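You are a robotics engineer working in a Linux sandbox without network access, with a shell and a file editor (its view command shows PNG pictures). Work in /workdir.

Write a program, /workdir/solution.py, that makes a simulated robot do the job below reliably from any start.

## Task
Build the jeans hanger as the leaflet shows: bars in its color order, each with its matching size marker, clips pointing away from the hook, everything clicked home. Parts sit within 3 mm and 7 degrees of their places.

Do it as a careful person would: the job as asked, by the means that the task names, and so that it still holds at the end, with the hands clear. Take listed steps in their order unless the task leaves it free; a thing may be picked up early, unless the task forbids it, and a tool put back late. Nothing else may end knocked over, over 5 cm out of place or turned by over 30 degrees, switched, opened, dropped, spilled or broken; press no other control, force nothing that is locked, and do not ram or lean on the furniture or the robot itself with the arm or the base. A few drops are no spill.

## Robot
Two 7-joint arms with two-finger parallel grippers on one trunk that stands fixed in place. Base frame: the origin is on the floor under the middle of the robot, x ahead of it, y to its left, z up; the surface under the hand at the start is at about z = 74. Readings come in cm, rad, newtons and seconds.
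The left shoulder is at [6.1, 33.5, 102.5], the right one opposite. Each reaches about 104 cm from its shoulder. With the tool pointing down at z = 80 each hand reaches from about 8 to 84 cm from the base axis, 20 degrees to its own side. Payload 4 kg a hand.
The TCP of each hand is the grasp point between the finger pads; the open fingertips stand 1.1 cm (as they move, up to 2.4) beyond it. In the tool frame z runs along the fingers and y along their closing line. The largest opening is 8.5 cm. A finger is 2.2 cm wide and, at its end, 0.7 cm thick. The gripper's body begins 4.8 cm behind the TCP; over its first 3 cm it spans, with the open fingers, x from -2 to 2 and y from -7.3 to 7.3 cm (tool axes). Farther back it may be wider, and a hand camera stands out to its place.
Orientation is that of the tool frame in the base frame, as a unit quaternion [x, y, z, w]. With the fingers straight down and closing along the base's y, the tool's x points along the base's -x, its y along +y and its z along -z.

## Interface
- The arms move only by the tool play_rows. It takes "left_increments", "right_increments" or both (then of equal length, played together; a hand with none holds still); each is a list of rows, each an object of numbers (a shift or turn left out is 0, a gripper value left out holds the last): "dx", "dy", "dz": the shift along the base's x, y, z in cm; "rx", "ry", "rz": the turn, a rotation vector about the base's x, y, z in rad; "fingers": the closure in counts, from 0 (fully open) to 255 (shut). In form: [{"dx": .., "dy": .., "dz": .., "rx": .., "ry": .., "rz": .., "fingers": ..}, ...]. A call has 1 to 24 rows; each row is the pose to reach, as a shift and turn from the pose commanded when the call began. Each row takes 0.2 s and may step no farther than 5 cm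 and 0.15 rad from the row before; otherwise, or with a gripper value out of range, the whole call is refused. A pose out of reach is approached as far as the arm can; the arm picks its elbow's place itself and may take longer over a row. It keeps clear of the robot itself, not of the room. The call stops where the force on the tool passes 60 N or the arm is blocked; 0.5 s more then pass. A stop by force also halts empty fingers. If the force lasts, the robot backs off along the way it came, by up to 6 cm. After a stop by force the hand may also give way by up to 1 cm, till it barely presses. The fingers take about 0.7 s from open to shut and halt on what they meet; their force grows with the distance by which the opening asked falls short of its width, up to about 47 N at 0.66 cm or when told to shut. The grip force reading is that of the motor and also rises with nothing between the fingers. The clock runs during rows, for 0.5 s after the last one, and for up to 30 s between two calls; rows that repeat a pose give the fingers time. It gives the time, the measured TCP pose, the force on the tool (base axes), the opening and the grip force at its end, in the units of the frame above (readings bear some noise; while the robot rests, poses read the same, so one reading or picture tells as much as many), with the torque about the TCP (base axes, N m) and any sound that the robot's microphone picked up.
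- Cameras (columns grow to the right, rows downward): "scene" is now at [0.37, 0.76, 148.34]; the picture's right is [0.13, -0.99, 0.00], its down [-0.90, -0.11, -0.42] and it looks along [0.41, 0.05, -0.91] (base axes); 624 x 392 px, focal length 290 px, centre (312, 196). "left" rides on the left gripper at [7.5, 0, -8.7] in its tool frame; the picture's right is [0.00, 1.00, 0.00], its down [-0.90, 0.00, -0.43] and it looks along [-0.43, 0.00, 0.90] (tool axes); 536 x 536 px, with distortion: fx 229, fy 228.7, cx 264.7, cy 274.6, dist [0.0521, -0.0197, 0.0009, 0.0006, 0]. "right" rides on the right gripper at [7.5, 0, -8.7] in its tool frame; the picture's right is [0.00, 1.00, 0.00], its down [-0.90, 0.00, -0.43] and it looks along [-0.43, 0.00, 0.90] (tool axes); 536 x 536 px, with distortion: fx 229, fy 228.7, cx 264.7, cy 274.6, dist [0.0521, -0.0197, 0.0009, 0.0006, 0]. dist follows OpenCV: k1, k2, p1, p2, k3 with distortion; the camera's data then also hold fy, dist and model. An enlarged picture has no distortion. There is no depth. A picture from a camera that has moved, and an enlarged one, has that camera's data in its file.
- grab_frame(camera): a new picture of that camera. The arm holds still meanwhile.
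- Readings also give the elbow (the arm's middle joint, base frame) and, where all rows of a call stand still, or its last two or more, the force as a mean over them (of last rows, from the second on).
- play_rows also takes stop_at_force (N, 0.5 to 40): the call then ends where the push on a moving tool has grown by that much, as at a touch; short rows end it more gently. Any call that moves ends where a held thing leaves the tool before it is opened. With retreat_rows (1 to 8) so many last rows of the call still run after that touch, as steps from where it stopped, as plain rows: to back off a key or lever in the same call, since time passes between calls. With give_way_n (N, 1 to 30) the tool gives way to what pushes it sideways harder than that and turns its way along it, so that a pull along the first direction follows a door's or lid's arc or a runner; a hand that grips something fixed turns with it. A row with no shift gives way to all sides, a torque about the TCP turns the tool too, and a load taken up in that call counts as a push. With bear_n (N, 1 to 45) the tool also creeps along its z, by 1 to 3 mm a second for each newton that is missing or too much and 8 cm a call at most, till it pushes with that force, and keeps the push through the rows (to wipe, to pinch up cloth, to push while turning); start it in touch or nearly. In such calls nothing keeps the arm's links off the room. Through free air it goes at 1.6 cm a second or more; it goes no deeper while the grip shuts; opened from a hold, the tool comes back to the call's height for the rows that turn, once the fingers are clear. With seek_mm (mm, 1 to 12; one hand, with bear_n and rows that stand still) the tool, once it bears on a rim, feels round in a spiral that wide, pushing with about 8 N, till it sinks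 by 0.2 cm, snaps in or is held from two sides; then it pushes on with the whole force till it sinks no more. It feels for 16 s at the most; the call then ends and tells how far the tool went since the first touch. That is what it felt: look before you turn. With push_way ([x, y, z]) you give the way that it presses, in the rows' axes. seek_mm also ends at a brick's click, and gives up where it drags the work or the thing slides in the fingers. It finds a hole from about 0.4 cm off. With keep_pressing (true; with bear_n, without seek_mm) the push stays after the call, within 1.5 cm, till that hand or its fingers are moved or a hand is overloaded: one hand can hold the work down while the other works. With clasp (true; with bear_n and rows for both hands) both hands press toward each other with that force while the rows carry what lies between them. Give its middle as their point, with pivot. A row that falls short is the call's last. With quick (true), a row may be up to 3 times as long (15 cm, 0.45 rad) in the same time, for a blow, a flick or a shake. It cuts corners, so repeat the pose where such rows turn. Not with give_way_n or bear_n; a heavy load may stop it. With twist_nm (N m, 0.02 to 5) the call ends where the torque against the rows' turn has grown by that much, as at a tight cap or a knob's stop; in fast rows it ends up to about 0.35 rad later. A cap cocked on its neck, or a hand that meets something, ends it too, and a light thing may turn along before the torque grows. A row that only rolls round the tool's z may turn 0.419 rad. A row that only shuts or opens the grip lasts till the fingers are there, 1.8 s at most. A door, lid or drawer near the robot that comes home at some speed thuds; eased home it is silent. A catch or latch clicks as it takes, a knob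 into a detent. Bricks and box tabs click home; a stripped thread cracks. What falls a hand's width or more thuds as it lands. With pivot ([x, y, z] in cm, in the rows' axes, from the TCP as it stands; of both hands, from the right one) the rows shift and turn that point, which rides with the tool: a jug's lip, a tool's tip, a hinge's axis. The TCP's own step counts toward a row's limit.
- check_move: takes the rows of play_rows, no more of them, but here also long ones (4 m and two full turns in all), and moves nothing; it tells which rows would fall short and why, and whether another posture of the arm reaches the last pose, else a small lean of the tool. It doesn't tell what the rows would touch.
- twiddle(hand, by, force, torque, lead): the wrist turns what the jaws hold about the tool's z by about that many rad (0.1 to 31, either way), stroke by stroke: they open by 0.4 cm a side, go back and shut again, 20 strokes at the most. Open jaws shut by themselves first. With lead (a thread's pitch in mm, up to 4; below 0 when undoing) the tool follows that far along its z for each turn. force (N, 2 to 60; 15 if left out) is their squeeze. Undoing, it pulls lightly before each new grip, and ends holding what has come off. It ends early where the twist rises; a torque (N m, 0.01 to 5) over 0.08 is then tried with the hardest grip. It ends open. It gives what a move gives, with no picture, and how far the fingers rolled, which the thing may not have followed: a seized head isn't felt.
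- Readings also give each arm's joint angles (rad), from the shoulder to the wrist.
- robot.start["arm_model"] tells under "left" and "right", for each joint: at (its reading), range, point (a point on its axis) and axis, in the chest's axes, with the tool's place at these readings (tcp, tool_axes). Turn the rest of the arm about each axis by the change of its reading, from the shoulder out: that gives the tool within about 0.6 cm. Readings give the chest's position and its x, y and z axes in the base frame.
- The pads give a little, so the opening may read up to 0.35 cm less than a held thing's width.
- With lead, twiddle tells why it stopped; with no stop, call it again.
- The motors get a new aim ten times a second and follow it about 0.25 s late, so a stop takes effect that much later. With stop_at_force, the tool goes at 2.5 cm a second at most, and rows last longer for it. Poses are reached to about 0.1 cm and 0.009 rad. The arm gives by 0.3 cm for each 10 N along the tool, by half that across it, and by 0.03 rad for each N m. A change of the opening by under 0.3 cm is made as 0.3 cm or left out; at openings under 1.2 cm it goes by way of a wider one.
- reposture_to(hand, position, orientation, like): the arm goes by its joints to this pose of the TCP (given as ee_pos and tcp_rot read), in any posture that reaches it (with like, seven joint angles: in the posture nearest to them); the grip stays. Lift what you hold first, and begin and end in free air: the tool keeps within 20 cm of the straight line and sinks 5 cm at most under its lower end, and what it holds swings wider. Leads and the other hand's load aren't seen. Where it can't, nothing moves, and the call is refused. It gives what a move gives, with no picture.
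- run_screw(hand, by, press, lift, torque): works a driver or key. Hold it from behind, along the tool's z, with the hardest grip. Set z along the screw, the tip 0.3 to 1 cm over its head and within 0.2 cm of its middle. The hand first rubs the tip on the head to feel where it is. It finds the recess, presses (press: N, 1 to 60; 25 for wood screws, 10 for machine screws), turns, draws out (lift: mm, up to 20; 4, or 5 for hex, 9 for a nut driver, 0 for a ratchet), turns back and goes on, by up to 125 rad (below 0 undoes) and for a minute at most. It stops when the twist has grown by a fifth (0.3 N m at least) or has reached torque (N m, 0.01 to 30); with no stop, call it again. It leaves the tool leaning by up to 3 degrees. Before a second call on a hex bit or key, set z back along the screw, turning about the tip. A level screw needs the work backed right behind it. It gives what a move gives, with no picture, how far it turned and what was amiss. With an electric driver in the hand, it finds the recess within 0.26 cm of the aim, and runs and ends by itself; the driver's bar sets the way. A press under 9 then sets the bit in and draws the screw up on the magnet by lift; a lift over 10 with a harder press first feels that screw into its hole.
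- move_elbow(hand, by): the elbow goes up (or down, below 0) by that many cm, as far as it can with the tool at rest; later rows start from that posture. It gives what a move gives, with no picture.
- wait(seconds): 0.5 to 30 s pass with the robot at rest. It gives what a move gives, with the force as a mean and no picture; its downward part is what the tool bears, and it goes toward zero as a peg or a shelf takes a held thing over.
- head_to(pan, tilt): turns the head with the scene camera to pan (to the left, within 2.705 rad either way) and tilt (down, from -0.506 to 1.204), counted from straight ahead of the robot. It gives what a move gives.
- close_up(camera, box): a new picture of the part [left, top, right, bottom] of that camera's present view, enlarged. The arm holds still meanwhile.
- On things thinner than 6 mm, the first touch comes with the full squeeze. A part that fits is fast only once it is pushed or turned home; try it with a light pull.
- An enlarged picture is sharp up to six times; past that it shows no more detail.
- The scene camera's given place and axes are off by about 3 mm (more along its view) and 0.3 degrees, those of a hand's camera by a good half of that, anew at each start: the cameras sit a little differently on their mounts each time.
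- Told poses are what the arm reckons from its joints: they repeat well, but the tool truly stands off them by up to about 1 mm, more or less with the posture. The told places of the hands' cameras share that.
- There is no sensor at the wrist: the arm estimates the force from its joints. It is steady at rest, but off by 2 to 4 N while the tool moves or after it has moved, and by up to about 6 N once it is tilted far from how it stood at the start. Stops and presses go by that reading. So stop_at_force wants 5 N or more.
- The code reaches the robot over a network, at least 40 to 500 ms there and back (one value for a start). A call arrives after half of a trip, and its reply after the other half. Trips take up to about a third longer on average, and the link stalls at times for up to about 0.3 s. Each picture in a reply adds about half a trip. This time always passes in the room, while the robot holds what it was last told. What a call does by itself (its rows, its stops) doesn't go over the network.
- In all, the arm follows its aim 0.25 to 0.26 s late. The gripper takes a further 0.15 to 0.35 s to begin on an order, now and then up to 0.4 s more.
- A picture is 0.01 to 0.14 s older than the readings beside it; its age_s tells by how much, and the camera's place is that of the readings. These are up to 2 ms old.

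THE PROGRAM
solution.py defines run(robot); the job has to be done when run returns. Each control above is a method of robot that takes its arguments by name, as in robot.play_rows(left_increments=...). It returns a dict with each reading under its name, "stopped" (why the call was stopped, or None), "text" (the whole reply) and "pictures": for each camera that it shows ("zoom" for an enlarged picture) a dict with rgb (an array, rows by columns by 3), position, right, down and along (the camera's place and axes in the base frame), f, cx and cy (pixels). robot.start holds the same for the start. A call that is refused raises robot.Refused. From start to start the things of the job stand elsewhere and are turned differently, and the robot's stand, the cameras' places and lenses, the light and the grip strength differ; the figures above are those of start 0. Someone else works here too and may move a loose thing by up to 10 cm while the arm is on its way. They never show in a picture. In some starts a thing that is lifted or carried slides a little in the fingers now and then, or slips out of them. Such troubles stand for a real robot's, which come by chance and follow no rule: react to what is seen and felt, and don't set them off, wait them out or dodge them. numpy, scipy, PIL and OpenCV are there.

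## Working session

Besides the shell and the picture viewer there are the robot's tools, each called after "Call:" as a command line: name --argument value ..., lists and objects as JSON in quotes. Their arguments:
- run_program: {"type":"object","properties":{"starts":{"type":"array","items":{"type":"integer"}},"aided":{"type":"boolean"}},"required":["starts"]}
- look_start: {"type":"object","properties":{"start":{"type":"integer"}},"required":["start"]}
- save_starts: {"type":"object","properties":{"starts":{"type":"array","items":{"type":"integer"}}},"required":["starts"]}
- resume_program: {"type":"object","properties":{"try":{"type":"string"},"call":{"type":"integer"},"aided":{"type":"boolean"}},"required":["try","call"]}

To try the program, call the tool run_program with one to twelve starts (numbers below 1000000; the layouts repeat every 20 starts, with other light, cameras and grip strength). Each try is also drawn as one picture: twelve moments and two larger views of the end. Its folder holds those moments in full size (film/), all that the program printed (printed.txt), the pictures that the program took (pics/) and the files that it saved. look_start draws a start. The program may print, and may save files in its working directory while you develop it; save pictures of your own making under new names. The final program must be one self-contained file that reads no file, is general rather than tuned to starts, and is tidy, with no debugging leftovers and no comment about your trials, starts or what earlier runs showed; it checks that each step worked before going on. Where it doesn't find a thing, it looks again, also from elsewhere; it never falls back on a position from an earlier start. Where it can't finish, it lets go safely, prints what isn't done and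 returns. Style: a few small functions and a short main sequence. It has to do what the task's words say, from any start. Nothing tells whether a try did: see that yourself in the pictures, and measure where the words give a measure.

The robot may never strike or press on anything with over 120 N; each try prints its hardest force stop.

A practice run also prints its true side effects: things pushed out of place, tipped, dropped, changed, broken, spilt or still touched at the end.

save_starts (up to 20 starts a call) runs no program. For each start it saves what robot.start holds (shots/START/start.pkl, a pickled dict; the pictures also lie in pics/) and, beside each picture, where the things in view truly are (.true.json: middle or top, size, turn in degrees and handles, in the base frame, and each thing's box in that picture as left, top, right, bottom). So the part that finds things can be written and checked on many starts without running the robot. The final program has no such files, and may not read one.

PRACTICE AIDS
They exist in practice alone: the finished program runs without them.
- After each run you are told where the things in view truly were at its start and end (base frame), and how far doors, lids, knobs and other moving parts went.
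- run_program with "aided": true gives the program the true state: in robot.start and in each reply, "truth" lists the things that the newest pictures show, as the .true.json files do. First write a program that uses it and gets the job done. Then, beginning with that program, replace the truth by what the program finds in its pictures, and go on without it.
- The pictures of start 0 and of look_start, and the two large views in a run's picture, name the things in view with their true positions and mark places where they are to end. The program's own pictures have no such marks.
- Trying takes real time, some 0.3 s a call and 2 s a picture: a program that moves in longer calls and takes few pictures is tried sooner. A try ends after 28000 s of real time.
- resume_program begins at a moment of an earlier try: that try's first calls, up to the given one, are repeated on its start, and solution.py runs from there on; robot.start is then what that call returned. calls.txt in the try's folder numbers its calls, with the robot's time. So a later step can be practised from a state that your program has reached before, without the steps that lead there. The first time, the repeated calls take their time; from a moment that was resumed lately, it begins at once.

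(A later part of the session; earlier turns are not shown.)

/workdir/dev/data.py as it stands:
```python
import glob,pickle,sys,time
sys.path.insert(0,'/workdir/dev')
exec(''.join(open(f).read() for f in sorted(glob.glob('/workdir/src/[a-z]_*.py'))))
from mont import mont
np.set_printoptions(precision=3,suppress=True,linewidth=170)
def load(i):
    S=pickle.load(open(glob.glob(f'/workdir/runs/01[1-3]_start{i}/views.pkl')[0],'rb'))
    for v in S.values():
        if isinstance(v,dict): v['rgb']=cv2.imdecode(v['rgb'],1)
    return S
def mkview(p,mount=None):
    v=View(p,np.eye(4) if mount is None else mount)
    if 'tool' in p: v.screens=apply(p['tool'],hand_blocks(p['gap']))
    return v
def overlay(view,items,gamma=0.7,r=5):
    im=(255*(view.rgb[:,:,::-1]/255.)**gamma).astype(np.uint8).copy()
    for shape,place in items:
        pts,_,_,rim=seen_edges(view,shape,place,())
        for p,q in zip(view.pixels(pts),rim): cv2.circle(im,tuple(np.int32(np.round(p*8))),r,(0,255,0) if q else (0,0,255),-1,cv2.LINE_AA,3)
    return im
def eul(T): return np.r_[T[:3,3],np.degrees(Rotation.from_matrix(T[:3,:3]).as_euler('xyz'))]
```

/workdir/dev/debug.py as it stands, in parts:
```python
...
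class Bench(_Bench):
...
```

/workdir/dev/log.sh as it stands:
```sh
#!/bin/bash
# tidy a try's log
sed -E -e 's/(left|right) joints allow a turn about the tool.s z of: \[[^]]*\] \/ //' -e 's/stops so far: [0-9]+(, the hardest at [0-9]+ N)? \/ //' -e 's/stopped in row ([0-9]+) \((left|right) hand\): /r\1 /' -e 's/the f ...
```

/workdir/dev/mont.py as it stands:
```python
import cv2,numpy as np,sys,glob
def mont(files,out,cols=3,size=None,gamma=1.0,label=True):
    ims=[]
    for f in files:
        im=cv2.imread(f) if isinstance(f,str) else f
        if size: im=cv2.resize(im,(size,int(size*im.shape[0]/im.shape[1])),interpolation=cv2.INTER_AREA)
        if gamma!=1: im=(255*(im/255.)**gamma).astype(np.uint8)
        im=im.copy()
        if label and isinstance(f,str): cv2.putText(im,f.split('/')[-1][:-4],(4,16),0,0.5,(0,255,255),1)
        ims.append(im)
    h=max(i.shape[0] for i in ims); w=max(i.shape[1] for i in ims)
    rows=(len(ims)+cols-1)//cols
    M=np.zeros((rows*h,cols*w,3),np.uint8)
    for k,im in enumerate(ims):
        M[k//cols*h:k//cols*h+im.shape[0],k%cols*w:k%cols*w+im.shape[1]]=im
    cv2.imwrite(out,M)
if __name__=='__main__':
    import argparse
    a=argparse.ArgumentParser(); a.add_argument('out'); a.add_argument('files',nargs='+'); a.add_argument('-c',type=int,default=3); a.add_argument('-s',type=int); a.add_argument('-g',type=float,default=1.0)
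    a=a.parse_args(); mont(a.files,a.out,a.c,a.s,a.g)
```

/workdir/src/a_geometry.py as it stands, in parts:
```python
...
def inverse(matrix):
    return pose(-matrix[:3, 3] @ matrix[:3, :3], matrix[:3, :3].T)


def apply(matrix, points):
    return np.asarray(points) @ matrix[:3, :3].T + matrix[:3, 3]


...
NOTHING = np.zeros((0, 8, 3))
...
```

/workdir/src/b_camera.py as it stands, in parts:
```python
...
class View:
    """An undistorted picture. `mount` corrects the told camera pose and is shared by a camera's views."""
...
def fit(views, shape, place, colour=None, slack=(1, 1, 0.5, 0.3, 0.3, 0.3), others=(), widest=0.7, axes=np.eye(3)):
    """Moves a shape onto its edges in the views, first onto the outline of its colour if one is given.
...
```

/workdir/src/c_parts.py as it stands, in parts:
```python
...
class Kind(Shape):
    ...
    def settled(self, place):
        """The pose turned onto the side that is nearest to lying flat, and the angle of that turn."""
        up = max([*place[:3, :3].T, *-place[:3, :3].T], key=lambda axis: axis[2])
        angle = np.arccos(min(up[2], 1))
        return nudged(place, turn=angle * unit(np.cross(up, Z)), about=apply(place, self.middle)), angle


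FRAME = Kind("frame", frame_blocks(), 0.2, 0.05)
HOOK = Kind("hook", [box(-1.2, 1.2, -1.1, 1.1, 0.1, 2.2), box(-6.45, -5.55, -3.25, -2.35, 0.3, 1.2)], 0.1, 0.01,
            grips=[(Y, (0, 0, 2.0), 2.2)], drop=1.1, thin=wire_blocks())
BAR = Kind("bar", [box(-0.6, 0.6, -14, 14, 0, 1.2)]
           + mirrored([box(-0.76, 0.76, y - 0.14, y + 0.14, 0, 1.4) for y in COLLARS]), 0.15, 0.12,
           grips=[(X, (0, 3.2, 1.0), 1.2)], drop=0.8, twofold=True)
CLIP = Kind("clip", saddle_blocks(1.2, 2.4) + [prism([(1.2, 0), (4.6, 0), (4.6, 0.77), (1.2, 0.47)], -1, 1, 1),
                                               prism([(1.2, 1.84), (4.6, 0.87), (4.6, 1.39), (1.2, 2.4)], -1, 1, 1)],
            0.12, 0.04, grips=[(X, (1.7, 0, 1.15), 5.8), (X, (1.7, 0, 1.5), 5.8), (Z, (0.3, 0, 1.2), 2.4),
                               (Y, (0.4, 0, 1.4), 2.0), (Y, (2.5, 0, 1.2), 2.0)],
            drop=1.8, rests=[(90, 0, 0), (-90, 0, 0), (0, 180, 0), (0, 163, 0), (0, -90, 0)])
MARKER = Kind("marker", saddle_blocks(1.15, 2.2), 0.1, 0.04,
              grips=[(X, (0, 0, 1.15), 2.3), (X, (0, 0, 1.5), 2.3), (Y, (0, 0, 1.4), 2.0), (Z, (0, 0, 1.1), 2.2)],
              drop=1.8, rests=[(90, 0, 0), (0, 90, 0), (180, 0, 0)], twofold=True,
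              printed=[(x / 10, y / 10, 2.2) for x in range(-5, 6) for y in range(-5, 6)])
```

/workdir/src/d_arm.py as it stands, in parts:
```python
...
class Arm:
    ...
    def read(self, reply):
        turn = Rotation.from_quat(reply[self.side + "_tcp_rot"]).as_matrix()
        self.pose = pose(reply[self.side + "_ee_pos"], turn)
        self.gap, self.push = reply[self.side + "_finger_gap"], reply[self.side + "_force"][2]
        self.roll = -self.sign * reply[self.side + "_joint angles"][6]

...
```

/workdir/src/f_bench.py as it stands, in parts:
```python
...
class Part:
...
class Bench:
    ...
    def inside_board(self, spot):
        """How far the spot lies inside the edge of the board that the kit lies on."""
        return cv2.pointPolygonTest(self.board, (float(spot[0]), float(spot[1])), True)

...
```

```bash
cd /workdir; dev/log.sh 015_start0 | awk -F'[[ ]' '$2>=60 && $2<100' | cut -c1-250; grep -n -i -e snap -e heard runs/0{03,04,05,06,07,08,09,10}_start0/printed.txt | cut -c1-220 | head -20
```

```text
[61 118s] look black hook 1.47 [ 34.54 21.99 74.53 0. 0. -91.39] err [-0. -0.12 -0.02] yaw -1 tilt 0/0
[62 118s] TAKE black hook right seat cost 0.0 w 2.2 o 3.4 0 0 [34.54 21.99 78.39] [45.06 19.64 78.87]
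[71 131s] sight held 0.79 [ 0.14 0. -0.11 -0. 0.4 0.1 ] err [-0.01 -0.22 -0.04] yaw 0 tilt 1/0 | frame 0.96 [ 0.11 0. -0.05 -0.12 -0.21 0.02]
[78 139s] settled 5 [ 0.07 -0.03 -0.01] [ 0. 0. -0.]
[79 142s] right {'stop_at_force': 6} z 79.04 f 4 gap 2.19 r8 touch
[79 142s] touched left 0.14 off [ 0.01 -0.03] turn [-0.04 0.21 -0.3 ] f 4
[80 144s] pressed left 0.11 off [ 0.06 -0.03] turn [0.13 0.05 0.03] f 29
[81 146s] pressed left -0.33 off [0.11 0.16] turn [ 0.53 -0.03 -0.06] f 44
[82 148s] right {} z 78.55 f 14 gap 2.19 r8 the force on the tool passed its limit at 65 N (the readings are from after the stop); the commanded pose is now the measur
[83 149s] pushed left -0.33 off [0.19 0.23] turn [ 0.94 -0.11 -0.06] f 4
[85 152s] SEATED black hook False
[86 152s] check_move: left hand would fall short: row 5, 6, 7 (row 5: the arm would meet the other arm; short by 18.5 cm and 0.0 rad; no clear posture reaches the last pose from here; it does 
[90 160s] frame 0.98 [ 45.15 4.59 74.54 0.05 -0.04 -90.33] err [ 0.05 -0.01 -0.06] yaw -0 tilt 0/0
runs/008_start0/printed.txt:31:  step 40.1 left [45.18 19.6  78.68] err [-0.03 -0.03 -0.86] [-0.006  0.011 -0.003] F [-3.0, 1.9, 14.7] M [-0.24, 0.32, 0.0] gap 2.19 46.7 ['heard: snap']
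runs/008_start0/printed.txt:68:  step 86.5 left [45.03 11.41 77.81] err [0.013 0.053 0.238] [-0.001  0.011  0.003] F [-4.7, 3.1, 25.9] M [0.05, 0.36, 0.01] gap 1.49 46.5 ['heard: snap']
runs/009_start0/printed.txt:22:seek 36.9 left [45.07 11.83 77.97] err [0. 0. 0.] [0. 0. 0.] F [-0.8, 0.2, 1.1] M [0.08, 0.06, 0.02] gap 1.19 46.3 ['the left tool went since the first touch: [-0.07, 0.08, -0.78]', 'heard:
```

```bash
cd /workdir; ls runs/015_start7 | head -12; du -sh runs/015_start7; df -h /workdir | tail -1; python3 dev/mont.py /tmp/m.png runs/015_start7/d0236_look.jpg runs/015_start7/d0071_sight1.jpg runs/015_start7/d0148_sight0.jpg runs/015_start7/d0268_sight0.jpg runs/015_start7/d0268_sight1.jpg runs/015_start7/d0680_sight1.jpg -c 3
```

```text
calls.txt
d0061_look.jpg
d0071_sight0.jpg
d0071_sight1.jpg
d0107_look.jpg
d0138_look.jpg
d0148_sight0.jpg
d0148_sight1.jpg
d0162_look.jpg
d0172_sight0.jpg
d0172_sight1.jpg
d0187_look.jpg
83M	runs/015_start7
/dev/vda        252G  2.2G   79G   3% /
```

View /tmp/m.png

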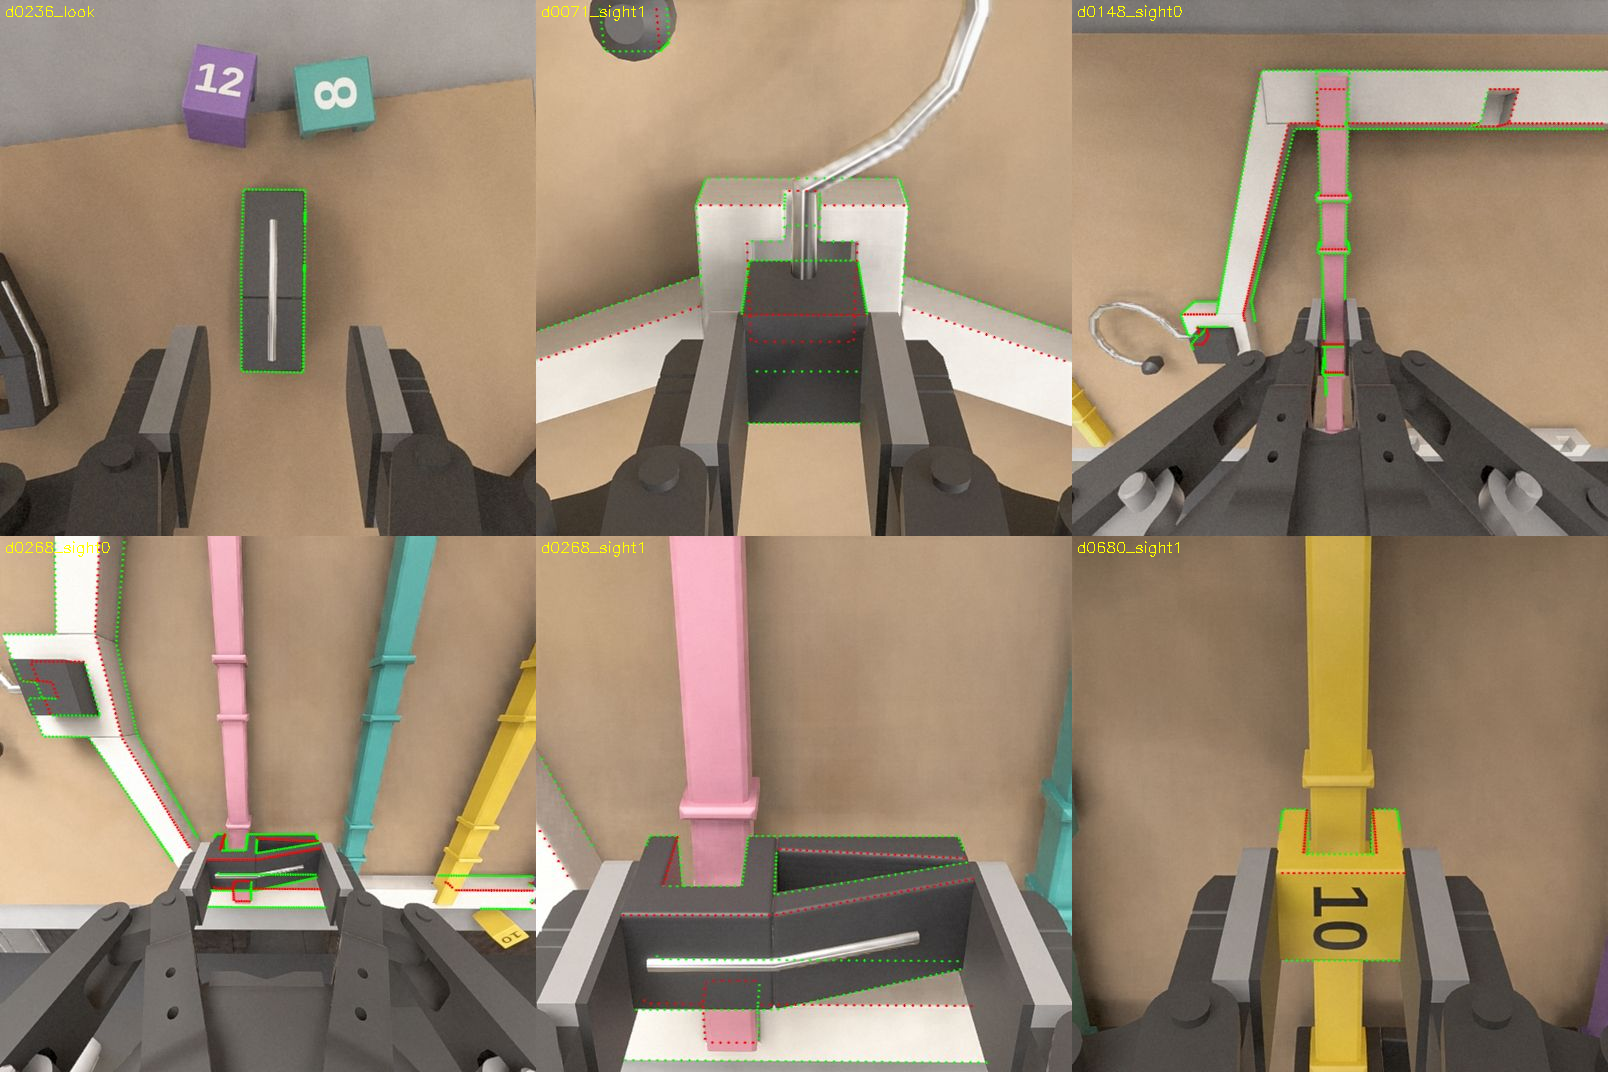

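```bash
cd /workdir; cat >> dev/data.py <<'EOF'
K={k.name:k for k in (HOOK,BAR,CLIP,MARKER,FRAME)}
def unpack(d):
    v=View(dict(rgb=cv2.imdecode(d['rgb'],1),right=d['told'][:3,0],down=d['told'][:3,1],along=d['told'][:3,2],position=d['told'][:3,3],f=d['f'],cx=d['centre'][0]+.5,cy=d['centre'][1]+.5),d['mount']); v.screens=d['screens']; return v
def dumps(pattern):
    for f in sorted(glob.glob(f'/workdir/runs/{pattern}.pkl')): yield f,pickle.load(open(f,'rb'))
def bench_of(D):
    b=Bench.__new__(Bench); b.level=D['level']; b.board=D['board']; b.frame=Part(FRAME,'white',D['frame']); b.parts=[]; b.standing=NOTHING[:,0]
    for k,c,p,s in D['parts']: q=Part(K[k],c,p); q.seat=s; b.parts.append(q)
    return b
EOF
cat > /tmp/t5.py <<'EOF'
exec(open('/workdir/dev/data.py').read())
R=collections.defaultdict(list)
for f,D in dumps('015_start*/p*_look'):
    kind=K[D['name'].split()[1]]; v=unpack(D['view']); P=D['place']; b=bench_of(D)
    if kind.settled(P)[1]>0.01 or b.inside_board(apply(P,kind.middle))<3: continue
    row=[]; b0=kind.bevel
    for bev in (0.02,0.04,0.06,0.08,0.1,0.12):
        kind.bevel=bev; r=fit([v],kind,P,slack=(1,1,0.5,0.01,0.01,0.1),widest=0.25); row.append((apply(r.place,kind.corners)[:,2].min()-D['level']-(0 if kind is not HOOK else 0),r.share))
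    kind.bevel=b0; R[kind.name,round(abs(P[2,2]))].append(row)
for k,r in R.items():
    r=np.array(r); print(k,len(r),'z',r[...,0].mean(0),'sd',r[...,0].std(0).mean().round(3),'share',r[...,1].mean(0))
EOF
OMP_NUM_THREADS=1 python3 /tmp/t5.py; grep -h surveyed runs/015*/printed.txt
```

```text
('hook', 1) 3 z [-0.006  0.017  0.041  0.064  0.089  0.115] sd 0.036 share [0.873 0.87  0.873 0.87  0.864 0.849]
('bar', 1) 10 z [-0.23  -0.222 -0.21  -0.191 -0.178 -0.162] sd 0.078 share [0.823 0.825 0.829 0.829 0.827 0.821]
('clip', 1) 34 z [-0.158 -0.127 -0.096 -0.066 -0.036 -0.006] sd 0.036 share [0.96  0.958 0.954 0.949 0.944 0.943]
('clip', 0) 7 z [-0.151 -0.119 -0.089 -0.061 -0.034 -0.007] sd 0.013 share [0.97  0.979 0.978 0.967 0.94  0.919]
('marker', 1) 2 z [-0.291 -0.236 -0.179 -0.125 -0.076 -0.036] sd 0.019 share [0.965 0.984 0.965 0.952 0.944 0.934]
[57 71s] surveyed level 74.61 missing []
[57 63s] surveyed level 74.71 missing []
[57 65s] surveyed level 74.64 missing []
```

```bash
cd /workdir; cat > /tmp/t6.py <<'EOF'
exec(open('/workdir/dev/data.py').read())
R=collections.defaultdict(list)
for f,D in dumps('015_start*/p*_sight'):
    kind=K[D['name'].split()[1]]; views=[unpack(v) for v in D['views']]; P=D['in_hand']; row=[]; b0=kind.bevel
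    for bev in (0.02,0.04,0.06,0.08,0.1,0.12):
        kind.bevel=bev; r=fit(views[kind is not BAR:],kind,P,slack=(0.5, 0.05, 0.5, 0.01, 0.2, 0.01), axes=D['tool'][:3,:3],widest=0.25); d=inverse(D['tool'])@r.place; d0=inverse(D['tool'])@P
        row.append(((d-d0)[0,3],(d-d0)[2,3],r.share))
    kind.bevel=b0; R[kind.name].append(row)
for k,r in R.items():
    r=np.array(r); print(k,len(r),'dx',r[...,0].mean(0),'dz',r[...,1].mean(0),'share',r[...,2].mean(0))
EOF
OMP_NUM_THREADS=1 python3 /tmp/t6.py
```

```text
hook 3 dx [0.007 0.02  0.035 0.054 0.06  0.066] dz [-0.01  -0.033 -0.055 -0.081 -0.102 -0.125] share [0.866 0.86  0.843 0.819 0.822 0.771]
bar 12 dx [-0.014 -0.012 -0.009 -0.006 -0.003  0.   ] dz [0.06  0.05  0.038 0.026 0.014 0.   ] share [0.845 0.865 0.875 0.884 0.888 0.892]
clip 11 dx [-0.031  0.001  0.03   0.059  0.088  0.117] dz [ 0.042 -0.003 -0.044 -0.088 -0.129 -0.171] share [0.981 0.983 0.98  0.973 0.959 0.946]
marker 4 dx [-0.03   0.001  0.028  0.054  0.085  0.117] dz [ 0.046 -0.002 -0.043 -0.084 -0.128 -0.176] share [0.984 0.987 0.967 0.948 0.921 0.881]
```

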